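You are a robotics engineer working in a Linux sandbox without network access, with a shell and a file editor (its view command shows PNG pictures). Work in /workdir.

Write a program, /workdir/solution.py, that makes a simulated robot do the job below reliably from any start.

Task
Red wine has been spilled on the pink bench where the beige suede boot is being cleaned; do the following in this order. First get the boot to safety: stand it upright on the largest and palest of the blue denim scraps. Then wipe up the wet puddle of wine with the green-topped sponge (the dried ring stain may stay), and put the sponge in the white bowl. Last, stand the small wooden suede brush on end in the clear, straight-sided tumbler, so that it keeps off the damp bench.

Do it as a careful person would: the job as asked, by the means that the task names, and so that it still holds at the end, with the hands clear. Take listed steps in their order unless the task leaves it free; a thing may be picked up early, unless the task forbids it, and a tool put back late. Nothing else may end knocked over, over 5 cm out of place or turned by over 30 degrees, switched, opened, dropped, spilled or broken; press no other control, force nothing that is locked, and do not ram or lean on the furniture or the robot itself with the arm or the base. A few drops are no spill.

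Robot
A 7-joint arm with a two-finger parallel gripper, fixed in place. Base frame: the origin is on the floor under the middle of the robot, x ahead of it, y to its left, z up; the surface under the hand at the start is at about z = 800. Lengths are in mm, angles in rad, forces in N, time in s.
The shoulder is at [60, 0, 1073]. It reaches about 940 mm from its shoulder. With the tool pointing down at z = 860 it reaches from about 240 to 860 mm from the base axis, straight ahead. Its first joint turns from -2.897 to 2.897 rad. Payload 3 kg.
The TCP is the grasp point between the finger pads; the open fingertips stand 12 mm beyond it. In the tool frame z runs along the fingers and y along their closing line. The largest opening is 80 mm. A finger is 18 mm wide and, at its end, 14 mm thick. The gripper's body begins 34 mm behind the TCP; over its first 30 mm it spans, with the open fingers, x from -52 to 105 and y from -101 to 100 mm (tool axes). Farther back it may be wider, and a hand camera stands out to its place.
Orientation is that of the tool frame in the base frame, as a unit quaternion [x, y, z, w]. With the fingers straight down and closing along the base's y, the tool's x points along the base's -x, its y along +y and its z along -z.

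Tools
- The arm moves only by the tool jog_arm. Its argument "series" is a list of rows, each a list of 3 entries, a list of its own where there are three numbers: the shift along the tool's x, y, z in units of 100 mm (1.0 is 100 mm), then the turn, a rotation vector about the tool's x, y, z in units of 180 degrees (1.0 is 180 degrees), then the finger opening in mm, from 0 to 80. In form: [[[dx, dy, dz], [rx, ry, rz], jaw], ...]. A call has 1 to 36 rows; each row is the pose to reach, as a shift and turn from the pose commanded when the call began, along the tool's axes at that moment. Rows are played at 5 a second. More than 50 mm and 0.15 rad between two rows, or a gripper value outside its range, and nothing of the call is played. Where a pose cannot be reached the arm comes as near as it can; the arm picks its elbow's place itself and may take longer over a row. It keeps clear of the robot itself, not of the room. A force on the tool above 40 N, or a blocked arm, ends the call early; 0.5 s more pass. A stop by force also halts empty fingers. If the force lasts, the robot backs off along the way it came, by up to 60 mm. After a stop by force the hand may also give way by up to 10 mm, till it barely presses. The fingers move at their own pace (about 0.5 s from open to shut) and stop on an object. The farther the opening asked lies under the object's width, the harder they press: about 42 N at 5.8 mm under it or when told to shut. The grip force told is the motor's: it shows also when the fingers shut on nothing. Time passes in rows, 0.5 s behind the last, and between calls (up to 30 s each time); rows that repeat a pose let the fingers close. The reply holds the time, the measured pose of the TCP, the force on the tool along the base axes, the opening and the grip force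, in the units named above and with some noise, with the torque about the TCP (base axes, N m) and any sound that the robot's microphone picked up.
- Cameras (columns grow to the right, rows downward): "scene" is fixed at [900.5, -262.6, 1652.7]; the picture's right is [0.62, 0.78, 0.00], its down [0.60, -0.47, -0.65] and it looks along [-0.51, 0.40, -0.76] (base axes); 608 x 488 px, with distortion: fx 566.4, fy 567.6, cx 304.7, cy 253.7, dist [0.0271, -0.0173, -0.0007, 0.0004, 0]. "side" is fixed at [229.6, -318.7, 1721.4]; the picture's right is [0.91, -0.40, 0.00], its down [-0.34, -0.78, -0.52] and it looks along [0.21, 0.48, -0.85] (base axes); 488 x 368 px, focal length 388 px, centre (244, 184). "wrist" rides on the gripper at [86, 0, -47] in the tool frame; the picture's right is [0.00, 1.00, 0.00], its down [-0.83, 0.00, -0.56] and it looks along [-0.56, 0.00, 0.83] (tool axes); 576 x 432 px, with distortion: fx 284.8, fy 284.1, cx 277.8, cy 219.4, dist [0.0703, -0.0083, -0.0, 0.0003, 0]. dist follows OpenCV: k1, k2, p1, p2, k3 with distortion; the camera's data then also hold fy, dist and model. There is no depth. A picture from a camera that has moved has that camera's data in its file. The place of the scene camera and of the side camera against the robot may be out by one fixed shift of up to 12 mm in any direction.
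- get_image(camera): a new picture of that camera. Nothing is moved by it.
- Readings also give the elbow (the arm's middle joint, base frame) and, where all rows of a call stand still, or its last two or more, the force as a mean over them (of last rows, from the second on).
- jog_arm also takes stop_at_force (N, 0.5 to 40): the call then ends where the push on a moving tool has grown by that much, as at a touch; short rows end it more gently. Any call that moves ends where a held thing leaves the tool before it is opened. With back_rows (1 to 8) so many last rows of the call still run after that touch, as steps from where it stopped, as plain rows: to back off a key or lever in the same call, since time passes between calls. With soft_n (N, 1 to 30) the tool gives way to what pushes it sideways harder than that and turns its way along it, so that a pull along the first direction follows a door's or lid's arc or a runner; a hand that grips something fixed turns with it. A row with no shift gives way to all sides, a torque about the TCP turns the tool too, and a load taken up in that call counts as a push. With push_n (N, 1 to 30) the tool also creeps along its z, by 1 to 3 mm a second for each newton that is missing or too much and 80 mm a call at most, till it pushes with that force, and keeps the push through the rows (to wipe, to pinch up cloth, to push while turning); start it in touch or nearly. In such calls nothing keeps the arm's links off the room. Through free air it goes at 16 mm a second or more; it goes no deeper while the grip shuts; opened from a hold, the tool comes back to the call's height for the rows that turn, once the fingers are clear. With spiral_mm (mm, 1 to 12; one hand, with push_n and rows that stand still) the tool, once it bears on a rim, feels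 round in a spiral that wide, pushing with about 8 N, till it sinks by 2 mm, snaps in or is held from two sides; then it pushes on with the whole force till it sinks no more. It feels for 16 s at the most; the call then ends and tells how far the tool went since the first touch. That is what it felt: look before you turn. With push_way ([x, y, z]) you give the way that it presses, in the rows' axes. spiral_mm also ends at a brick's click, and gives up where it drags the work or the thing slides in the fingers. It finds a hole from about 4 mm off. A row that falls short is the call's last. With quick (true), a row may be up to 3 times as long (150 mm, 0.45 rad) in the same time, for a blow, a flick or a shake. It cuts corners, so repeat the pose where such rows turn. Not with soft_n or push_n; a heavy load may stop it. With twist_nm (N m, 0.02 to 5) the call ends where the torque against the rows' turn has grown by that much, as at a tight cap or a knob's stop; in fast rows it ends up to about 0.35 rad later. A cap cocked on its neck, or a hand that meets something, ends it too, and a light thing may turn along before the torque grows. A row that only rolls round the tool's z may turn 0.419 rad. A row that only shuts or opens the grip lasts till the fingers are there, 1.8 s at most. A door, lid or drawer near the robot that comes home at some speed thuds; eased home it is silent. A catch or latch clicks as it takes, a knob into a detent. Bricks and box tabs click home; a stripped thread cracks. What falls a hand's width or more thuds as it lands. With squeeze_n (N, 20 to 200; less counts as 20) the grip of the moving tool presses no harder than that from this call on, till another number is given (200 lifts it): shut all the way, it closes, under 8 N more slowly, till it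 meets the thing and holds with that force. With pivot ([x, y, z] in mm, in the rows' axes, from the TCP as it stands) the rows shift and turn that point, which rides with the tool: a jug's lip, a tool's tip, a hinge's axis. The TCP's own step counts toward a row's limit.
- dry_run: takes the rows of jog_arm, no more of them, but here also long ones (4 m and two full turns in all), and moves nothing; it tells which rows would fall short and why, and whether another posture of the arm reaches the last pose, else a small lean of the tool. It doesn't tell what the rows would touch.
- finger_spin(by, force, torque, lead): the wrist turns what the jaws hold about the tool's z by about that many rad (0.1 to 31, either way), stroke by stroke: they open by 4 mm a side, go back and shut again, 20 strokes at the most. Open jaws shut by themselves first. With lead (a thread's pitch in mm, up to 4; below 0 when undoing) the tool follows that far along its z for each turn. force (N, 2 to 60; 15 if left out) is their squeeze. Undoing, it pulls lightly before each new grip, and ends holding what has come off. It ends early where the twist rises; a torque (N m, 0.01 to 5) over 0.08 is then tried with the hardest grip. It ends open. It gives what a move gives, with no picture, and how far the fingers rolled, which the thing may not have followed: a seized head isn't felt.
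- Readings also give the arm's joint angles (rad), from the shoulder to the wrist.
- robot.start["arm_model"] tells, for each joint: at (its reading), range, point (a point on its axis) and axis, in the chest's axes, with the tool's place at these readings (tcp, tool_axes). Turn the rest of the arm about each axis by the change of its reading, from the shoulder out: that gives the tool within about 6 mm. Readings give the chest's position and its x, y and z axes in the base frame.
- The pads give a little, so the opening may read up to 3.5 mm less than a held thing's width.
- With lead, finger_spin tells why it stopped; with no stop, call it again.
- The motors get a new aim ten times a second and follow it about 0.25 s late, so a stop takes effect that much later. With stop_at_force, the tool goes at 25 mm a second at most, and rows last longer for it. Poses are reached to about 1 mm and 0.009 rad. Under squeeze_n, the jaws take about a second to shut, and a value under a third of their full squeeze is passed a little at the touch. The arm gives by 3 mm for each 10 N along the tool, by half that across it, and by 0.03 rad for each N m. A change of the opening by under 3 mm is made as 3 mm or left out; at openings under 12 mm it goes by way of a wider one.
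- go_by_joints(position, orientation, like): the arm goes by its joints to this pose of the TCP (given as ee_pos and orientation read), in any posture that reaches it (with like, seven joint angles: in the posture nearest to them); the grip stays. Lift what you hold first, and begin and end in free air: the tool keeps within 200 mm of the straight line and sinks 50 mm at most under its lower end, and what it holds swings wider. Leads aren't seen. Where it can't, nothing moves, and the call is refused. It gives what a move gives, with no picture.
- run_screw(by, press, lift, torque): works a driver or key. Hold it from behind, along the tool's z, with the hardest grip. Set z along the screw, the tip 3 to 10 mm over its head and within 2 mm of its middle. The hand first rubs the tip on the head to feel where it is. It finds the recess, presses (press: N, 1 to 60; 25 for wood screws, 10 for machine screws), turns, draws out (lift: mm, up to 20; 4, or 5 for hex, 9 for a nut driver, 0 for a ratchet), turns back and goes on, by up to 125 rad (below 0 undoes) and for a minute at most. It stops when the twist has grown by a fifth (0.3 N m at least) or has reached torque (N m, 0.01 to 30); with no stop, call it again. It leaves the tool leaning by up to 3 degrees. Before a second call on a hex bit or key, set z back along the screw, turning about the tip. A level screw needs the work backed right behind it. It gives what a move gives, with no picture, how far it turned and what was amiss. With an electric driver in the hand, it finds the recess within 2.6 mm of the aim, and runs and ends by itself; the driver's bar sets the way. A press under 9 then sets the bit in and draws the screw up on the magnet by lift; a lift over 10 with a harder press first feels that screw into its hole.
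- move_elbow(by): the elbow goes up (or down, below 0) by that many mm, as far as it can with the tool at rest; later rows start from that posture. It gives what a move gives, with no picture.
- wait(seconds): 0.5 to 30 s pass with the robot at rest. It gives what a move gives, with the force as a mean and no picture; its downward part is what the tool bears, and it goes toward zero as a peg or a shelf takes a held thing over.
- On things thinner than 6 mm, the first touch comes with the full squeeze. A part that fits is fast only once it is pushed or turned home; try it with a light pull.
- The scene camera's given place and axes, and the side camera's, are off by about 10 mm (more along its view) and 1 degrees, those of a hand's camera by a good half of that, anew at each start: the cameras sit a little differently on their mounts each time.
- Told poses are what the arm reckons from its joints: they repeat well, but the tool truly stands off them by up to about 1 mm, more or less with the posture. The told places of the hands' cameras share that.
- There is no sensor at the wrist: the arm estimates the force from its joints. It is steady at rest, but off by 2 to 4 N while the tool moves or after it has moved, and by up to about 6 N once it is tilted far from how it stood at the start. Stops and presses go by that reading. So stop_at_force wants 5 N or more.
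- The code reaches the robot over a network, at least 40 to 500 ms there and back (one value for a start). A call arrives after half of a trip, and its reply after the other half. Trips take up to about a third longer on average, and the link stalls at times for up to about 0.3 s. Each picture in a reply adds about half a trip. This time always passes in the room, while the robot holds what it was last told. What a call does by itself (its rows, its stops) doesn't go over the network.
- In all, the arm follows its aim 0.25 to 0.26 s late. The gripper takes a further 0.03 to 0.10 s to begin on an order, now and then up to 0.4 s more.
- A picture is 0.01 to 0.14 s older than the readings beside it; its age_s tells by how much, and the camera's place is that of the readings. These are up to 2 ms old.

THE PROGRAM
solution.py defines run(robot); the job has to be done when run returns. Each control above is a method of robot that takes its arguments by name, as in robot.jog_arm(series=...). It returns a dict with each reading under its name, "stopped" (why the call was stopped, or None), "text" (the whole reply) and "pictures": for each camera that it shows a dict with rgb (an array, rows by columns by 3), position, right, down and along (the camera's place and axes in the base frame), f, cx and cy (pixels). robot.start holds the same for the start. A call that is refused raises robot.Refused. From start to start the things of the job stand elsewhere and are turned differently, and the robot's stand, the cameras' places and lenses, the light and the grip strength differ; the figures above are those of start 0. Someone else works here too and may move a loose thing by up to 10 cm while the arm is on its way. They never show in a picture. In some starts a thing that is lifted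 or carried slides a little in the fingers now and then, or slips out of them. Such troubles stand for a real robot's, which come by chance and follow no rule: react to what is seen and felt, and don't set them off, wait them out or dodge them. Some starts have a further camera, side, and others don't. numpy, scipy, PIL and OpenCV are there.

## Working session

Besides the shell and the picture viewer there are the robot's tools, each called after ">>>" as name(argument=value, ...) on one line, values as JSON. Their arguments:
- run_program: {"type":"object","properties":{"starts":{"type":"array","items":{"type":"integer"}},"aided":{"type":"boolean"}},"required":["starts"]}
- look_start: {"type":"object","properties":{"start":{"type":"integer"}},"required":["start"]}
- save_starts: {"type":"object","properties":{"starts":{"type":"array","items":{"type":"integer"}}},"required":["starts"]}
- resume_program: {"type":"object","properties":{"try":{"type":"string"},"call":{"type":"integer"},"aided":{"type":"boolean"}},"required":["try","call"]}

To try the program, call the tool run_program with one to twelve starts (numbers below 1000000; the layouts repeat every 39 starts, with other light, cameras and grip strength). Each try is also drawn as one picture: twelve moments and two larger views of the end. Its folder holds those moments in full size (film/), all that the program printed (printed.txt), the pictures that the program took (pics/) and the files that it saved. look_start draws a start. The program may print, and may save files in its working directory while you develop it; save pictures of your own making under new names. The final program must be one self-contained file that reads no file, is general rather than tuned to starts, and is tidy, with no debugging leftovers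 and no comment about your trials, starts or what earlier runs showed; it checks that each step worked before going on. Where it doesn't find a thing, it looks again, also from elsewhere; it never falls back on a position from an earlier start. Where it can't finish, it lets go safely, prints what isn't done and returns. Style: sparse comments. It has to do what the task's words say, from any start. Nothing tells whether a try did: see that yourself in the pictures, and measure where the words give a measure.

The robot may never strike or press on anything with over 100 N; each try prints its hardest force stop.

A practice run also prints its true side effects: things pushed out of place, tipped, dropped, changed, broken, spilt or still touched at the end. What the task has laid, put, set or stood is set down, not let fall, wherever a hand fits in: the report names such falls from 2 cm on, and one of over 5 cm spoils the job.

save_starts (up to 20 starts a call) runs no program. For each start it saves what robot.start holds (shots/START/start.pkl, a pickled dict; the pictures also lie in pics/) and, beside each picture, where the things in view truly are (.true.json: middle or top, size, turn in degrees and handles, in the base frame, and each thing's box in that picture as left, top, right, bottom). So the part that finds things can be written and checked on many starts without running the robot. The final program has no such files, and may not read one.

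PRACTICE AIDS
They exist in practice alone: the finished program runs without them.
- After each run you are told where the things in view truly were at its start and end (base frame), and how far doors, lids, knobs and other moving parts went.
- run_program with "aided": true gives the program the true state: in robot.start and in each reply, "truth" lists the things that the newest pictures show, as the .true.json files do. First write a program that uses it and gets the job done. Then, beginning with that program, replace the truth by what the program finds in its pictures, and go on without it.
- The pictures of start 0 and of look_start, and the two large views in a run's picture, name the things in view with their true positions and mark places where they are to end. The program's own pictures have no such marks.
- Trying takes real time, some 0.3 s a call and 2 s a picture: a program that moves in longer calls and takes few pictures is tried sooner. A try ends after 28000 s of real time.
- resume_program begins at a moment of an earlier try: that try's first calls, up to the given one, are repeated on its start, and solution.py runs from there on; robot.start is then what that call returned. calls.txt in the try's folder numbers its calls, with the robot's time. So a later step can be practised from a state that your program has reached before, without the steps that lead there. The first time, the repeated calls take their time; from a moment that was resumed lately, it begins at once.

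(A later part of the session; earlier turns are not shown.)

```bash
cd /workdir && cat src/b_vision.py
```

```text
# ---------------------------------------------------------------- pictures

def disc(size):
    return cv2.getStructuringElement(cv2.MORPH_ELLIPSE, (2 * size + 1, 2 * size + 1))


def grown(mask, size):
    return cv2.dilate(mask.astype(np.uint8), disc(size)) > 0


def shrunk(mask, size):
    return cv2.erode(mask.astype(np.uint8), disc(size)) > 0


def patched(mask):
    return ndimage.binary_fill_holes(shrunk(grown(mask, 2), 2))


def blobs(mask):
    labels, count = ndimage.label(mask)
    sizes = np.bincount(labels.ravel(), minlength=count + 1)[1:]
    return [labels == k + 1 for k in np.argsort(-sizes)[:8]]


class Grid:
    """A square map of the bench."""

    def __init__(self, centre, half, step):
        self.step, self.size = step, int(2 * half / step) + 1
        self.corner = np.array(centre[:2], float) - half

    def places(self, mask):
        return np.argwhere(mask)[:, ::-1] * self.step + self.corner

    def within_reach(self):
        return radius(self.places(np.ones((self.size, self.size)))).reshape(self.size, self.size) < REACH


class View:
    """An undistorted picture with its colours taken relative to the bench's pink."""

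    def __init__(self, picture, tool=None, jaw=0.0, pink=PINK):
        self.K = np.array([[picture["f"], 0, picture["cx"]],
                           [0, picture.get("fy", picture["f"]), picture["cy"]], [0, 0, 1]], float)
        u, _, vt = np.linalg.svd(np.array([picture[axis] for axis in ("right", "down", "along")], float).T)
        self.told = frame(picture["position"])
        self.told[:3, :3] = u @ vt
        self.pose, self.tool, self.jaw = self.told, tool, jaw
        lens = np.array(picture.get("dist", np.zeros(5)), float)
        rgb = cv2.undistort(np.ascontiguousarray(picture["rgb"]), self.K, lens)
        self.grey = cv2.cvtColor(rgb, cv2.COLOR_RGB2GRAY)
        self.framed = cv2.undistort(np.full_like(self.grey, 255), self.K, lens) == 255
        self.framed = shrunk(np.pad(self.framed[1:-1, 1:-1], 1), 2)
        self.open = self.seen = self.framed

        logs = np.log(cv2.GaussianBlur(rgb.astype(np.float32), (0, 0), 0.9) + 4)
        tones = np.stack([logs[..., 0] - logs[..., 1], logs[..., 1] - logs[..., 2], logs.mean(-1)], -1)
        red, yellow, light = np.moveaxis(tones, -1, 0)
        pinkish = (np.abs(red - 0.42) < 0.2) & (np.abs(yellow - 0.13) < 0.21) & (red > yellow + 0.1) & (light > 4.2)
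        self.pink = np.median(tones[pinkish], 0) if pinkish.mean() > 0.04 else np.array(pink)
        self.tones = (tones - self.pink).astype(np.float32)
        red, yellow, light = np.moveaxis(self.tones, -1, 0)
        bench = (np.abs(red - 0.02) < 0.14) & (np.abs(yellow) < 0.14) & (light > -1.0)
        wine = (red > 0.2) & (red < 0.62) & (np.abs(yellow + 0.03) < 0.13) & (light < -0.25)
        powder = (red < 0) & (yellow > 0.35 * red - 0.03) & (yellow < 0.1) & (light > -0.7)
        cloth = (red < -0.3) & (yellow < -0.05) & (light > -1.5)
        solid = {"tan": (yellow - 0.55 * red > 0.21) & (red > -0.45) & (red < 0.35),
                 "green": (red < -0.5) & (yellow > -0.03),
                 "blue": (red + yellow < -0.62) & (yellow < -0.15) & (light > -1.8),
                 "white": (np.abs(red + 0.36) < 0.12) & (np.abs(yellow + 0.09) < 0.11) & (light > -0.75)}
        self.colours = {name: patched(mask & self.framed) for name, mask in solid.items()}
        self.colours.update(bench=bench, wine=wine, level=bench | powder | cloth, dark=light < -1.3)
        self.lines = np.minimum(cv2.morphologyEx(np.ascontiguousarray(light), cv2.MORPH_BLACKHAT, disc(6)), 0.45)

    def settle(self, mount, outline):
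        """Correct the camera's place; leave out the fingers and all that lies beyond the bench."""
        self.pose = self.told @ mount
        fingers = corners(hand_boxes(self.jaw)[:4] + np.array([[-3], [3]]))
        self.open = self.seen = self.framed & ~self.shadow(fingers, self.tool)
        if outline is not None:
            v, u = np.indices(self.grey.shape)
            rays = np.stack([u, v, np.ones_like(u)], -1) @ (self.pose[:3, :3] @ inv(self.K)).T
            eye = self.pose[:3, 3]
            for a, b in zip(outline, np.roll(outline, -1, 0)):
                self.seen = self.seen & (rays @ np.cross(np.r_[a, BENCH] - eye, np.r_[b, BENCH] - eye) < 0)

    def project(self, points):
        p = apply(inv(self.pose), points)
        return np.clip((p @ self.K.T)[..., :2] / np.maximum(p[..., 2:], 5), -4000, 4000)

    def rays(self, pixels):
        rays = np.c_[pixels, np.ones(len(pixels))] @ (self.pose[:3, :3] @ inv(self.K)).T
        return rays / norm(rays, axis=1, keepdims=True)

    def shadow(self, pieces, T):
        """The pixels covered by convex pieces at pose T."""
        mask = np.zeros_like(self.grey)
        for piece in pieces:
            points = apply(T, piece)
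            points = points[apply(inv(self.pose), points)[:, 2] > 10]
            if len(points) > 2:
                hull = cv2.convexHull(np.round(self.project(points) * 8).astype(np.int32))
                cv2.fillConvexPoly(mask, hull, 1, cv2.LINE_8, 3)
        return mask > 0

    def sample(self, image, points):
        return ndimage.map_coordinates(image, np.moveaxis(self.project(points), -1, 0)[::-1], order=1, cval=np.nan)

    def edges(self, across, down):
        steps = norm(cv2.Sobel(self.tones, -1, across, down), axis=-1)
        return np.where(shrunk(self.framed, 4), cv2.GaussianBlur(np.tanh(2 * steps), (0, 0), 1.6), np.nan)

    def pixels_per_mm(self, point):
        return self.K[0, 0] / max(apply(inv(self.pose), point)[2], 30)

    def from_above(self, image, grid, height=0.0):
        plane = np.array([[grid.step, 0, grid.corner[0]], [0, grid.step, grid.corner[1]],
                          [0, 0, BENCH + height], [0, 0, 1]])
        H = self.K @ inv(self.pose)[:3] @ plane
        warped = cv2.warpPerspective(image.astype(np.float32), H, (grid.size, grid.size),
                                     flags=cv2.INTER_LINEAR | cv2.WARP_INVERSE_MAP)
        index = np.arange(grid.size)
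        return warped * (H[2, 0] * index[None] + H[2, 1] * index[:, None] + H[2, 2] > 20)


def tally(sights, colour, grid, height=0.0):
    """For each cell, in how many pictures it shows the colour and in how many it shows at all."""
    hits = sum(view.from_above(view.colours[colour] & seen, grid, height) for view, seen in sights)
    return hits, sum(view.from_above(seen, grid, height) for view, seen in sights)


def bench_outline(views):
    grid = Grid((300, 0), 1300, 6.0)
    hits, looks = tally([(view, view.open) for view in views], "bench", grid)
    found = blobs(shrunk((hits > 0.5) & (hits > 0.5 * looks), 2))
    if not found:
        return None
    hull = cv2.convexHull(grid.places(grown(found[0], 2)).astype(np.float32))
    return cv2.approxPolyDP(hull, 6.0, True)[:, 0].astype(float)


def calibrate(views):
    """The hand camera's error on its mount, from marks on the bench seen in several pictures."""
    sift, marks = cv2.SIFT_create(contrastThreshold=0.012), []
    for view in views:
        eye, along = view.pose[:3, 3], view.pose[:3, 2]
        grid = Grid(eye + along * min((BENCH - eye[2]) / along[2], 600), 480, 1.5)
        level = shrunk(shrunk(grown(view.colours["level"], 2), 2) & view.seen, 5)
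        image = view.from_above(view.grey, grid).astype(np.uint8)
        keys = sift.detect(image, (view.from_above(level, grid) > 0.9).astype(np.uint8))
        keys = list({key.pt: key for key in keys}.values())
        for key in keys:
            key.angle = 0
        keys, looks = sift.compute(image, keys)
        if len(keys) > 5:
            places = np.c_[cv2.KeyPoint_convert(keys) * grid.step + grid.corner, np.full(len(keys), BENCH)]
            marks.append((view.told, places, apply(inv(view.pose), places), looks))
    pairs = []
    for (A, p, a, d), (B, q, b, e) in itertools.combinations(marks, 2):
        near = (norm(p[:, None] - q[None], axis=2) < 50).astype(np.uint8)
        pairs += [(A, B, a[m[0].queryIdx], b[m[0].trainIdx]) for m in cv2.BFMatcher().knnMatch(d, e, 2, near)
                  if len(m) == 2 and m[0].distance < min(0.75 * m[1].distance, 280)]
    if len(pairs) < 40:
        return np.eye(4), 0
    A, B, a, b = map(np.array, zip(*pairs))
    pixel = np.hypot(a[:, 2], b[:, 2])[:, None] / views[0].K[0, 0]

    def gaps(x):
        ends = []
        for told, ray in ((A, a), (B, b)):
            T = told @ frame(x[:3], x[3:6])
            ray = np.einsum("nij,nj->ni", T[:, :3, :3], ray)
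            ends.append(T[:, :2, 3] + ray[:, :2] * ((BENCH + 1 + x[6] - T[:, 2, 3]) / ray[:, 2])[:, None])
        return (ends[0] - ends[1]) / pixel

    sigma, x = np.array([5, 5, 5, 0.01, 0.01, 0.01, 0.4]), np.zeros(7)
    for scale in np.geomspace(10, 0.8, 20):
        r = gaps(x)
        J = np.stack([(gaps(x + 0.01 * e) - r) / 0.01 for e in np.diag(sigma)], -1).reshape(-1, 7)
        w = np.repeat(0.5 / (1 + (norm(r, axis=1) / scale) ** 2) ** 2, 2)
        x = x - sigma * np.linalg.solve(J.T * w @ J + np.eye(7), J.T * w @ r.ravel() + x / sigma)
    return frame(x[:3], x[3:6]), int((norm(gaps(x), axis=1) < 1.2).sum())


# ---------------------------------------------------------------- things

class Thing:
    """A loose thing: its whole body, and the part of it that shows in one colour."""

    def __init__(self, name, colour, body, face=None, yaws=12, sweep=np.pi, good=0.7):
        self.name, self.colour, self.body, self.face, self.good = name, colour, body, face or body, good
        self.yaws = np.arange(yaws) * sweep / yaws
        self.pose, self.loose = None, True

    @property
    def place(self):
        return apply(self.pose, self.body.centre)

    def fit(self, sights, T, pivot=None, sigma=(40, 40, 0, 0, 0, 0.5)):
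        """Shift and turn the pose, about the pivot, till the face's outline meets the colour's edge."""
        origins, rays, weights, inset = [], [], [], []
        for view, seen in sights:
            mask, zoom = view.colours[self.colour], view.pixels_per_mm(apply(T, self.face.centre))
            near = ndimage.maximum_filter(view.shadow(self.face.pieces, T), int(40 * zoom) + 5)
            pixels = np.argwhere(mask & ~shrunk(mask, 1) & shrunk(seen, 2) & near)[:, ::-1]
            pixels = pixels[np.random.default_rng(0).permutation(len(pixels))[:300 // min(len(sights), 4)]]
            rays.append(view.rays(pixels))
            origins += [view.pose[:3, 3]] * len(pixels)
            weights += [0.2 / (0.5 + zoom ** -2)] * len(pixels)
            inset += [0.5 / zoom] * len(pixels)
        if len(origins) < 15:
            return T
        origins, rays, sigma = np.array(origins), np.vstack(rays), np.array(sigma, float)
        pivot = frame(apply(T, self.face.centre)) if pivot is None else pivot
        x, pose = np.zeros(6), T
        for scale in np.geomspace(16, 2, 12):
            points = self.face.graze(apply(inv(pose), origins), rays @ pose[:3, :3])
            r = self.face.distance(points) + inset
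            local = inv(pivot) @ pose
            normals = gradient(self.face.distance, points) @ local[:3, :3].T
            J = -np.c_[normals, np.cross(apply(local, points), normals)] * sigma
            w = np.array(weights) / (1 + (r / scale) ** 2) ** 2
            x -= np.linalg.solve(J.T * w @ J + np.eye(6), J.T * w @ r + x)
            pose = pivot @ frame((x * sigma)[:3], (x * sigma)[3:]) @ inv(pivot) @ T
        return pose

    def shift(self, A, B):
        return norm(apply(A, self.face.points) - apply(B, self.face.points), axis=1).max()

    def shown(self, view, seen, T):
        """The share of the thing that a picture would show at this pose."""
        u, v = np.round(view.project(apply(T, self.face.points * 0.9 + self.face.centre * 0.1))).astype(int).T
        return seen[np.clip(v, 0, seen.shape[0] - 1), np.clip(u, 0, seen.shape[1] - 1)].mean()

    def match(self, sights, T):
        """Near 1 where the colour fills the outline and ends there."""
        filled = area = spilt = band = 0
        for view, seen in sights:
            mask, shadow = view.colours[self.colour], view.shadow(self.face.pieces, T)
            size = int(np.clip(3 * view.pixels_per_mm(apply(T, self.face.centre)), 1, 8))
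            inner = shrunk(shadow, size) & seen
            outer = grown(shadow, 3 * size) & ~grown(shadow, size) & seen
            filled, area = filled + (mask & inner).sum(), area + inner.sum()
            spilt, band = spilt + (mask & outer).sum(), band + outer.sum()
        return filled / max(area, 150) - spilt / max(band, 1)

    def search(self, sights, grid, rest=np.eye(4)):
        """The pose on the bench, and its match, that best explains the pictures."""
        heights = apply(rest, self.face.points)[:, 2]
        levels = heights[:1] if self.face.flat else np.linspace(heights.min(), heights.max(), 9)[1::2]
        planes = []
        for level in levels:
            hits, looks = tally(sights, self.colour, grid, level)
            planes.append(cv2.GaussianBlur((2 * hits - looks) / np.maximum(looks, 1), (0, 0), 1))
        count = int((self.face.span + 12) / grid.step)
        axis = np.arange(-count, count + 1) * grid.step
        scores = []
        for yaw in self.yaws:
            score = area = 0
            for level, plane in zip(levels, planes):
                cells = lattice(axis, axis, [level])[:, :, 0].swapaxes(0, 1)
                d = self.face.distance(apply(inv(frame(turn=(0, 0, yaw)) @ rest), cells))
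                kernel = (d < 0) - 1.0 * self.face.flat * ((d > 2) & (d < 10))
                score = score + cv2.filter2D(plane, -1, kernel.astype(np.float32), borderType=cv2.BORDER_CONSTANT)
                area += np.abs(kernel).sum()
            scores.append(score / area)
        scores, best = np.array(scores) * grid.within_reach(), (None, 0.0)
        for _ in range(4):
            k, row, column = np.unravel_index(scores.argmax(), scores.shape)
            if scores[k, row, column] < 0.25 or best[1] > 0.9:
                break
            T = self.fit(sights, on_bench(grid.corner + grid.step * np.array([column, row]), self.yaws[k]) @ rest)
            if max(self.shown(*sight, T) for sight in sights) > 0.35:
                best = max(best, (T, self.match(sights, T)), key=lambda found: found[1])
            alike = np.abs(wrap(self.yaws - self.yaws[k])) < 0.8
            scores[alike, max(row - 8, 0):row + 9, max(column - 8, 0):column + 9] = 0
        return best


class Brush(Thing):
    def __init__(self):
        super().__init__("brush", "tan", block((-60, -20, 0), (60, 20, 33), 3), block((-60, -20, 15), (60, 20, 33), 4))

    def seat(self, view, hold):
        """Between the pads it can only slide and swing: the hold that lays its back's outline on edges."""
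        sides = lattice(np.linspace(-55, 55, 16), (-19.2, 19.2), [30]).reshape(-1, 3)
        ends = lattice((-59, 59), np.linspace(-12, 12, 4), [30]).reshape(-1, 3)
        slides = lattice(np.arange(-22, 23, 2), np.linspace(-1.5, 1.5, 5), np.arange(-22, 23, 2)).reshape(-1, 1, 3)
        across, down, best = view.edges(1, 0), view.edges(0, 1), (-np.inf, hold)
        for swing in np.arange(-28, 29) * 0.03:
            H = frame(turn=(0, swing, 0)) @ hold
            along = view.sample(across, apply(view.tool, apply(H, sides) + slides))
            score = np.nansum(along, 1) / np.maximum(np.isfinite(along).sum(1), 14)
            score += 0.5 * np.nan_to_num(view.sample(down, apply(view.tool, apply(H, ends) + slides)), nan=0.3).mean(1)
            score -= 0.08 * np.tanh(norm(slides[:, 0], axis=1) / 6 + abs(swing) / 0.1)
            best = max(best, (score.max(), frame(slides[score.argmax(), 0]) @ H), key=lambda found: found[0])
        return best[1]


class Tumbler(Thing):
    """Clear glass shows only by the dark line of its rim."""
    RIM, HEIGHT = 34.5, 109.0

    def __init__(self):
        super().__init__("tumbler", None, turned(36, 36, 110), Flat((self.RIM + 4,) * 2, self.RIM + 4, self.HEIGHT))

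    def rings(self, sights, grid):
        count = int((self.RIM + 10) / grid.step)
        r = norm(lattice(*[np.arange(-count, count + 1) * grid.step] * 2), axis=-1)
        inner, ring, outer = (np.exp(-0.5 * ((r - self.RIM - d) / 1.3) ** 2).astype(np.float32) for d in (-6, 0, 6))
        kernel = ring / ring.sum() - 0.5 * inner / inner.sum() - 0.5 * outer / outer.sum()
        dark = sum(view.from_above(view.lines * seen, grid, self.HEIGHT) for view, seen in sights)
        looks = sum(view.from_above(seen, grid, self.HEIGHT) for view, seen in sights)
        dark = cv2.filter2D(np.sqrt(dark / np.maximum(looks, 1)), -1, kernel, borderType=cv2.BORDER_CONSTANT)
        share = cv2.filter2D(np.minimum(looks, 1), -1, ring / ring.sum(), borderType=cv2.BORDER_CONSTANT)
        return 4 * dark / np.maximum(share, 0.7)

    def fit(self, sights, T, **_):
        grid = Grid(T[:2, 3], 56, 0.5)
        score = self.rings(sights, grid)[92:-92, 92:-92]
        return on_bench(grid.places(np.pad(score == score.max(), 92))[0])

    def match(self, sights, T):
        score = self.rings(sights, Grid(T[:2, 3], 50, 1.0))
        return float(score[50, 50])

    def surrounds(self, view):
        """Whether the near side of the rim crosses the plain back of the brush."""
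        x, y = (view.pose - self.pose)[:2, 3]
        arc = np.c_[unit(np.arctan2(y, x) + np.linspace(-0.4, 0.4, 15)).T * self.RIM, np.full(15, self.HEIGHT)]
        arcs = apply(self.pose, arc + lattice([0], [0], np.arange(-8, 8.1, 0.5)).reshape(-1, 1, 3))
        return np.nan_to_num(view.sample(view.edges(0, 1), arcs), nan=0.5).mean(1).max() > 0.4

    def search(self, sights, grid, rest=None):
        grid = Grid(grid.corner + grid.step * (grid.size - 1) / 2, grid.step * (grid.size - 1) / 2, 1.5)
        score = self.rings(sights, grid) * grid.within_reach()
        T = self.fit(sights, on_bench(grid.places(score == score.max())[0]))
        return T, self.match(sights, T)


def find_scrap(sights):
    """The largest and palest piece of denim."""
    grid = Grid(SHOULDER, REACH + 200, 3.0)
    hits, looks = tally(sights, "blue", grid, 2)
    light = sum(view.from_above(view.tones[..., 2] * (view.colours["blue"] & seen), grid, 2) for view, seen in sights)
    pieces = [piece for piece in blobs(shrunk((hits > 0.5) & (hits > 0.4 * looks), 2)) if piece.sum() > 600]
    if not pieces:
        return None
    piece = max(pieces, key=lambda piece: np.log(piece.sum()) + light[piece].sum() / hits[piece].sum())
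    centre, size, angle = cv2.minAreaRect(grid.places(grown(piece, 2)).astype(np.float32))
    half = np.sort(size)[::-1] / 2
    scrap = Thing("pale denim scrap", "blue", Flat(half, 6, 2), good=0.8)
    scrap.pose = scrap.fit(sights, on_bench(centre, np.radians(angle + 90 * (size[0] < size[1]))))
    return scrap if radius(centre) < REACH else None


def find_puddle(sights):
    """The places of the largest solid patch of wine; a dried ring is too thin to count."""
    grid = Grid(SHOULDER, REACH, 2.0)
    hits, looks = tally(sights, "wine", grid)
    wet = shrunk(grown((hits > 0.5) & (hits > 0.3 * looks), 1), 1)
    cores = blobs(shrunk(wet, 7) & grid.within_reach())
    if not cores:
        return None
    return grid.places(ndimage.binary_fill_holes(ndimage.binary_propagation(cores[0], mask=wet)))


def find_clutter(sights):
    """Points on whatever else lies on the bench, taken as mounds over the places where no bench shows."""
    grid = Grid(SHOULDER, REACH + 100, 6.0)
    hits, looks = tally(sights, "level", grid, 8)
    covered = grown(shrunk((hits < 0.4 * looks) & (looks > 0.9), 1), 1)
    covered = ndimage.binary_fill_holes(shrunk(grown(covered, 3), 3))
    covered = grown(shrunk(covered, 3), 3)
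    tops = np.minimum(25 + ndimage.distance_transform_edt(covered) * grid.step, 90)
    rim = grid.places(covered & ~shrunk(covered, 1))
    return np.vstack([np.c_[grid.places(covered), BENCH + tops[covered]], np.c_[rim, np.full(len(rim), BENCH + 12)]])
```

```bash
cd /workdir && cat src/c_arm.py
```

```text
# ---------------------------------------------------------------- the arm

class Trouble(Exception):
    """A step did not go as planned."""


class NoWay(Trouble):
    """Every way that was thought of is blocked or out of reach."""


def worry(gap):
    """The cost of passing within a gap of something."""
    return np.inf if gap < 4 else max(60 / gap - 60 / AMPLE, 0)


def choose(options, strain):
    """The best of (cost, option) pairs; the strain is worked out only where it can matter."""
    lowest, best = np.inf, None
    for count, (cost, option) in enumerate(sorted(options, key=lambda pair: pair[0])):
        if cost >= lowest - 0.01 * count:
            break
        total = cost + strain(option)
        if total < lowest:
            lowest, best = total, option
    if best is None:
        raise NoWay("there is no clear way for the arm")
    return best


def glide(A, B, step=40.0, bulge=0.0, long_way=False):
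    """Poses from A to B, turning about the vertical and bowing sideways by the bulge."""
    spin = wrap(heading_of(B) - heading_of(A))
    spin -= 2 * np.pi * np.sign(spin) * long_way
    lean = turn_between(frame(turn=(0, 0, spin)) @ A, B)
    chord = B[:3, 3] - A[:3, 3]
    side = bulge * np.cross(chord, (0, 0, 1)) / max(norm(chord), 1)
    count = int(max(np.hypot(norm(chord), np.pi * bulge) / step, (abs(spin) + norm(lean)) / (0.003 * step))) + 1
    poses = []
    for s in np.linspace(0, 1, count + 1)[1:]:
        poses.append(frame(turn=(0, 0, spin * s)) @ A @ frame(turn=lean * s))
        poses[-1][:3, 3] = A[:3, 3] + chord * s + side * np.sin(np.pi * s)
    return poses


def through(poses, step=40.0):
    return [T for A, B in zip(poses, poses[1:]) for T in glide(A, B, step)]


def at_least(T, z):
    return raised(T, max(z - T[2, 3], 0))


def overhead(T):
    """An easy pose in the free air, near to straight above T."""
    place = SHOULDER + unit(bearing(T[:2, 3])) * np.clip(radius(T[:2, 3]), 360, 680)
    return hand((*place, max(T[2, 3], FREE_AIR)), heading_of(T))


class Chain:
    """The arm's joints, to tell beforehand which ways it can go."""
    POLE = np.array([-176.0, 162.0])

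    def __init__(self, start):
        model, chest = start["arm_model"], np.array(start["chest position"], float)
        self.at, (self.low, self.high) = np.array(model["at"]), np.array(model["range"]).T
        self.points = np.array(model["point"]) + chest
        self.axes = np.array(model["axis"]) / norm(model["axis"], axis=1, keepdims=True)
        self.tool = frame(np.array(model["tcp"]) + chest)
        self.tool[:3, :3] = np.array(model["tool_axes"]).T

    def forward(self, q):
        T, points, axes = np.eye(4), [], []
        for point, axis, angle in zip(self.points, self.axes, q - self.at):
            points.append(apply(T, point))
            axes.append(T[:3, :3] @ axis)
            joint = frame(turn=axis * angle)
            joint[:3, 3] = point - joint[:3, :3] @ point
            T = T @ joint
        return T @ self.tool, np.array(points), np.array(axes)

    def solve(self, goal, q):
        for _ in range(25):
            T, points, axes = self.forward(q)
            error = np.r_[(goal - T)[:3, 3] / 300, cv2.Rodrigues(goal[:3, :3] @ T[:3, :3].T)[0].ravel()]
            if norm(error) < 0.01:
                return q
            J = np.vstack([np.cross(axes, T[:3, 3] - points).T / 300, axes.T])
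            q = q + J.T @ np.linalg.solve(J @ J.T + 1e-3 * np.eye(6), error * min(1, 0.4 / norm(error)))
            q = np.clip(q, self.low, self.high)
        return None

    def posture(self, T, swivel=0.0):
        """Joint angles with the elbow up, for a pose with the fingers about down."""
        azimuth = bearing(T[:2, 3])
        middle = (self.low[6] + self.high[6]) / 2
        roll = np.clip(wrap(azimuth - heading_of(T) - middle) + middle, self.low[6], self.high[6])
        return self.solve(T, np.array([azimuth - swivel, 0, swivel, 2.0, 0, 1.1, roll]))

    def room(self, q, poses, obstacles):
        """The least room, in mm or hundredths of a radian, that joints and links have along the poses."""
        least = AMPLE
        for T in poses:
            q = None if q is None else self.solve(T, q)
            if q is None:
                return 0.0
            _, points, axes = self.forward(q)
            forearm = np.linspace(points[3], points[4], 7)
            plate = forearm[4:] + np.outer((40, 60, 70), axes[5])
            links = np.vstack([forearm, plate, points[6], T[:3, 3] - 70 * T[:3, 2]])
            column = np.minimum(links[3:], (np.inf, np.inf, points[0, 2])) * (0, 0, 1) + (*SHOULDER, 0)
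            least = min(least, 100 * min((q - self.low).min(), (self.high - q).min(), q[3] - 0.4),
                        norm(links[:, :2] - self.POLE, axis=1).min() - 125,
                        norm(links[3:] - column, axis=1).min() - 180,
                        obstacles.query(links[:-1], distance_upper_bound=70 + AMPLE)[0].min() - 70)
            if least < 4:
                break
        return least


class Arm:
    def __init__(self, robot):
        self.robot, self.chain, self.jaw = robot, Chain(robot.start), 80.0
        self.note(robot.start)

    def note(self, reply):
        self.pose = frame(reply["ee_pos"])
        self.pose[:3, :3] = Rotation.from_quat(reply["orientation"]).as_matrix()
        self.q = np.array(reply["joint angles"], float)
        self.width, self.squeeze = reply["grip_width"], reply["grasp_force"]
        return reply.get("stopped")

    def rows(self, poses):
        return [[(apply(inv(self.pose), T[:3, 3]) / 100).tolist(), (turn_between(self.pose, T) / np.pi).tolist(),
                 self.jaw] for T in poses]

    def play(self, poses, **options):
        """Follow the poses; the reason if the robot stopped on the way."""
        while poses:
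            count = sum(1 for _ in itertools.takewhile(lambda T: apart(self.pose, T)[1] < 2.8, poses[:36]))
            stopped = self.note(self.robot.jog_arm(series=self.rows(poses[:count]), **options))
            if stopped:
                return stopped
            distance, angle = apart(self.pose, poses[count - 1])
            if distance > 7 or angle > 0.08:
                return "the arm fell short"
            poses = poses[count:]
        return None

    def follow(self, poses):
        stopped = self.play(poses)
        if stopped:
            raise Trouble(stopped)

    def move(self, *goals, step=40.0):
        self.follow(through([self.pose, *goals], step))

    def touch(self, goal, force):
        """Go slowly to the goal or till something pushes back; how far short of it the hand is."""
        stopped = self.play(glide(self.pose, goal, 4.0)[:-1] + [goal], stop_at_force=force)
        if stopped and "force" not in stopped:
            raise Trouble(stopped)
        return apart(self.pose, goal)[0]

    def grip(self, jaw):
        self.jaw = float(jaw)
        for _ in range(4):
            if not self.note(self.robot.jog_arm(series=self.rows([self.pose] * 3))):
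                break

    def rise(self):
        if self.pose[2, 3] < TALLEST + 15:
            self.play(glide(self.pose, at_least(self.pose, TALLEST + 20)))
        if self.pose[2, 3] < FREE_AIR - 5:
            self.play(glide(self.pose, overhead(self.pose)))

    def swing(self, goal, q):
        """Go through the free air to a pose, in the posture q."""
        self.rise()
        try:
            self.note(self.robot.go_by_joints(position=goal[:3, 3].tolist(), like=q.tolist(),
                                              orientation=Rotation.from_matrix(goal[:3, :3]).as_quat().tolist()))
        except self.robot.Refused:
            self.follow(glide(self.pose, goal, long_way=abs(q[6] - q[0] - self.q[6] + self.q[0]) > np.pi))
```

```bash
cd /workdir && sed -n 1,260p src/d_job.py
```

```text
# ---------------------------------------------------------------- the job

class Worker:
    """Sees, takes, carries and sets down the things on the bench."""

    def __init__(self, robot):
        self.robot, self.arm = robot, Arm(robot)
        self.boot = Thing("boot", "tan", boot_shape(), yaws=24, sweep=2 * np.pi, good=0.6)
        self.sponge = Thing("sponge", "green", block((-44, -31, 0), (44, 31, 32), 4), Flat((44, 30.5), 8, 29.5))
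        self.bowl = Thing("bowl", "white", turned(35, 75, 61), Flat((74, 74), 74, 60), yaws=1)
        self.brush, self.tumbler = Brush(), Tumbler()
        self.things = [self.boot, self.sponge, self.bowl, self.brush, self.tumbler]
        self.scrap = self.wine = self.wet = self.outline = None
        self.mount, self.clutter, self.pink, self.middle = np.eye(4), np.zeros((0, 3)), PINK, self.arm.q[0]
        self.held = self.hold = self.taken_from = self.opening = None

    def picture(self):
        view = View(self.robot.get_image(camera="wrist")["pictures"]["wrist"], self.arm.pose, self.arm.width, self.pink)
        view.settle(self.mount, self.outline)
        return view

    def picture_from(self, T):
        q = self.arm.chain.posture(T)
        if self.arm.chain.room(q, [T], self.obstacles()) > 4:
            self.arm.swing(T, q)
        return self.picture()

    def wide_views(self, offsets):
        return (self.picture_from(hand((*(SHOULDER + 380 * unit(self.middle + offset)), 1260), self.middle + offset, -0.15))
                for offset in offsets)

    def views_around(self, place, turns):
        azimuth = bearing(place)
        centre = SHOULDER + unit(azimuth) * np.clip(radius(place) - 40, 340, 600)
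        z = FREE_AIR + 40 * bool(self.held)
        return (self.picture_from(hand((*(centre + 50 * unit(azimuth + turn)), z), azimuth + turn, -0.45)) for turn in turns)

    def sights(self, views, thing=None):
        """The pictures, each with the part of it that no other thing covers."""
        others = [other for other in self.things if other not in (thing, self.tumbler) and other.pose is not None]
        if thing is self.tumbler:
            others = [other for other in others if other in (self.boot, self.held)]
        sights = []
        for view in views:
            covered = np.zeros_like(view.seen)
            for other in others:
                if other is self.held:
                    covered |= grown(view.shadow(other.body.pieces, view.tool @ self.hold), 14)
                else:
                    covered |= grown(view.shadow(other.body.pieces, other.pose), 3)
            sights.append((view, view.seen & ~covered))
        return sights

    def spot(self, thing, views, within=None):
        """Bring a thing's pose up to date; False where the pictures don't show it."""
        sights = self.sights(views, thing)
        if thing.pose is not None:
            T = thing.fit(sights, thing.pose)
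            if thing.match(sights, T) > thing.good and thing.shift(T, thing.pose) < 25:
                thing.pose = T
                return True
        T, match = thing.search(sights, Grid(thing.pose[:2, 3], within, 4.0) if within else Grid(SHOULDER, REACH, 5.0))
        if match > thing.good:
            thing.pose = T
        return match > thing.good

    def watch(self, thing):
        """Look once, for it and for anything else that was moved; how far it is from where it was."""
        view, before = self.picture(), thing.pose
        for other in self.things:
            if other not in (thing, self.held) and other.loose:
                sights = self.sights([view], other)
                if other.shown(*sights[0], other.pose) > 0.7 and other.match(sights, other.pose) < 0.3:
                    self.spot(other, [view], 260)
        return thing.shift(before, thing.pose) if self.spot(thing, [view], 260) else np.inf

    def find(self, thing):
        """Look for it from one place after another."""
        near = () if thing.pose is None else self.views_around(thing.pose[:2, 3], (0, 1.3, -1.3))
        views = []
        for view in itertools.chain(near, self.wide_views((0, 0.6, 1.2, -0.6, -1.2))):
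            views.append(view)
            if self.spot(thing, views[-3:]):
                return
        raise Trouble(f"the {thing.name} is not to be seen")

    def survey(self):
        """Learn the bench, the hand camera's true place, and where everything is."""
        grid = Grid(SHOULDER, 800, 10.0)
        starts = [View(picture) for picture in self.robot.start["pictures"].values()]
        places = grid.places(tally([(view, view.open) for view in starts], "bench", grid)[0] > 0.5)
        if (radius(places) < 800).any():
            self.middle = bearing(places[radius(places) < 800].mean(0))
        views = []
        for offsets, turns in (((-0.65, 0, 0.65), (-1.3, 0, 1.3, 2.6)), ((1.2, 0.3, -0.3, -1.2), (-0.7, 0.7, 2.0))):
            views += self.wide_views(offsets)
            self.pink = np.median([view.pink for view in views], 0)
            self.settle(views)
            self.scrap = find_scrap(self.sights(views))
            views += self.views_around(self.scrap.place if self.scrap else SHOULDER + 650 * unit(self.middle), turns)
            self.mount, marks = calibrate(views)
            self.settle(views)
            found = [self.spot(thing, views) for thing in self.things]
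            sights = self.sights(views)
            self.scrap, self.wine = find_scrap(sights), find_puddle(sights)
            if all(found) and self.scrap and self.wine is not None and marks > 100:
                break
        if not self.scrap or self.wine is None:
            raise Trouble("the scrap or the puddle is not to be seen")
        for thing in self.things:
            if thing.pose is None:
                self.find(thing)
        clutter = find_clutter(self.sights(views))
        self.clutter, self.wet = clutter[cKDTree(self.wine).query(clutter[:, :2])[0] > 25], self.wine

    def settle(self, views):
        self.outline = bench_outline(views)
        for view in views:
            view.settle(self.mount, self.outline)

    def obstacles(self, *skipped):
        return cKDTree(np.vstack([self.clutter] + [apply(thing.pose, thing.body.points) for thing in self.things
                                                   if thing not in (*skipped, self.held) and thing.pose is not None]))

    def clearance(self, poses, obstacles, jaw):
        """The least gap that the hand, and what it holds, keeps along the poses."""
        fingers, rest = hand_points(round(jaw))
        points = np.vstack([fingers, rest] + ([apply(self.hold, self.held.body.points[::3])] if self.held else []))
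        least = AMPLE
        for T in poses:
            least = min(least, apply(T, rest)[:, 2].min() - BENCH + 10,
                        obstacles.query(apply(T, points), distance_upper_bound=least)[0].min())
            if least < 4:
                break
        return least

    def take(self, thing, grips, jaw, hover, shut):
        """Grip it by the best of the (cost, tool pose in its frame) pairs, watching it on the way in."""
        arm = self.arm
        for _ in range(6):
            grip = self.reach_over(thing, grips, jaw, hover)
            moved = self.watch(thing)
            if moved < 20:
                arm.move(raised(thing.pose @ grip, 40))
                seen_at, moved = thing.pose, self.watch(thing)
            if moved < 10:
                seen_at = thing.pose
                if arm.touch(seen_at @ grip, 10) < 4 and self.watch(thing) < 18:
                    arm.grip(shut)
                    thing.pose = self.taken_from = seen_at
                    self.held, self.hold, self.opening = thing, inv(arm.pose) @ seen_at, jaw
                    return
                arm.move(raised(arm.pose, 60))
            if moved == np.inf:
                self.find(thing)
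        raise Trouble(f"the {thing.name} could not be reached")

    def reach_over(self, thing, grips, jaw, hover):
        arm, obstacles, options = self.arm, self.obstacles(thing), []
        for cost, grip in grips:
            T = thing.pose @ grip
            cost += worry(self.clearance([raised(T, height) for height in (0, 30, 60, 100, 150)], obstacles, jaw))
            options += [(cost + abs(swivel), (grip, swivel, [overhead(T), at_least(raised(T, hover), TALLEST + 20), T]))
                        for swivel in (0, 0.5, -0.5)]

        def strain(option):
            _, swivel, way = option
            q = arm.chain.posture(way[0], swivel)
            return worry(arm.chain.room(q, through(way, 70), obstacles)) + (q is not None and 0.1 * abs(q - arm.q)[6])

        grip, swivel, way = choose(options, strain)
        above = raised(way[-1], hover)
        distance, angle = apart(arm.pose, above)
        arm.jaw = float(jaw)
        if distance > 150 or angle > 0.5 or self.clearance(glide(arm.pose, above), self.obstacles(), jaw) < 15:
            arm.swing(way[0], arm.chain.posture(way[0], swivel))
            arm.move(way[1], above)
        else:
            arm.move(above)
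        return grip

    def lift(self, height):
        self.arm.move(raised(self.arm.pose, height), step=15)
        self.check_hold()

    def carry(self, goals, target=None):
        """Go to the start of the best of the (cost, poses) pairs by a low, clear route; its poses."""
        arm, options, hold = self.arm, [], self.hold
        everything, others = self.obstacles(), self.obstacles(target)
        for cost, way in goals:
            cost += worry(self.clearance(through([way[0], *way], 30), others, arm.width))
            spin = abs(wrap(heading_of(way[0]) - heading_of(arm.pose)))
            for lift, bulge, long_way in itertools.product((0, 35, 70, 115, 180), (0, 90, -90), (False, True)):
                turning = 2 * np.pi - spin if long_way else spin
                options.append((cost + lift / 50 + abs(bulge) / 120 + 0.3 * turning, (way, lift, bulge, long_way)))

        def route(way, lift, bulge, long_way):
            z = max(arm.pose[2, 3], way[0][2, 3]) + lift
            A, B = at_least(arm.pose, z), at_least(way[0], z)
            return glide(arm.pose, A, 32) + glide(A, B, 32, bulge, long_way) + glide(B, way[0], 32)

        def strain(option):
            poses = route(*option)
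            cost = worry(self.clearance(poses[2:-1], everything, arm.width))
            return cost if cost == np.inf else cost + worry(
                arm.chain.room(arm.q, poses[::2] + through([poses[-1], *option[0]], 70), others))

        option = choose(options, strain)
        arm.follow(route(*option))
        self.check_hold()
        return [T @ hold @ inv(self.hold) for T in option[0]]

    def bring(self, goals, target):
        """Carry to a target that is seen to be where it was; the poses from there on."""
        for _ in range(5):
            way = self.carry(goals(), target)
            before, moved = target.pose, self.watch(target)
            distance, angle = apart(self.arm.pose, way[0])
            if moved < 12 and distance < 20 and angle < 0.15:
                return [frame((target.pose - before)[:3, 3]) @ T for T in way[1:]]
            if moved == np.inf:
                self.find(target)
        raise Trouble(f"the {target.name} could not be reached")

    def still_held(self):
        if self.held and (self.arm.width < 4 or self.arm.squeeze < 2.5):
            T = self.arm.pose @ self.hold
            self.held.pose, self.held = on_bench(T[:2, 3], heading_of(T)), None
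        return bool(self.held)

    def check_hold(self):
        """See how the held thing sits in the fingers now."""
        thing = self.held
        if not self.still_held():
            raise Trouble(f"the {thing.name} slipped out of the fingers")
        view = self.picture()
        if thing is self.brush:
            hold = thing.seat(view, self.hold)
            if thing.shift(hold, self.hold) > 6:
                self.hold = hold

    def lower(self, goal):
        """Go down till the held thing rests on something; how far above the goal that is."""
        short = self.arm.touch(goal, 6)
        return short if short < 14 else self.arm.touch(goal, 7)

    def release(self, jaw):
        self.held.pose, self.held = self.arm.pose @ self.hold, None
        self.arm.grip(jaw)

    def free_places(self):
        """Roomy, dry places on the bench for the held thing, and the place that it came from."""
        here, grid = (self.arm.pose @ self.hold)[:2, 3], Grid(SHOULDER, 660, 60.0)
        taken = cKDTree(np.vstack([self.obstacles().data[:, :2], self.wet]))
        places = [(6, self.taken_from[:2, 3])]
        for xy in grid.places(np.ones((grid.size,) * 2)):
            if 400 < radius(xy) < 660 and cv2.pointPolygonTest(self.outline.astype(np.float32), tuple(xy), True) > 120:
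                places.append((norm(xy - here) / 200 + max(220 - taken.query(xy)[0], 0) / 30, xy))
        poses = [(cost, on_bench(xy, heading_of(self.taken_from)) @ inv(self.hold)) for cost, xy in places]
```

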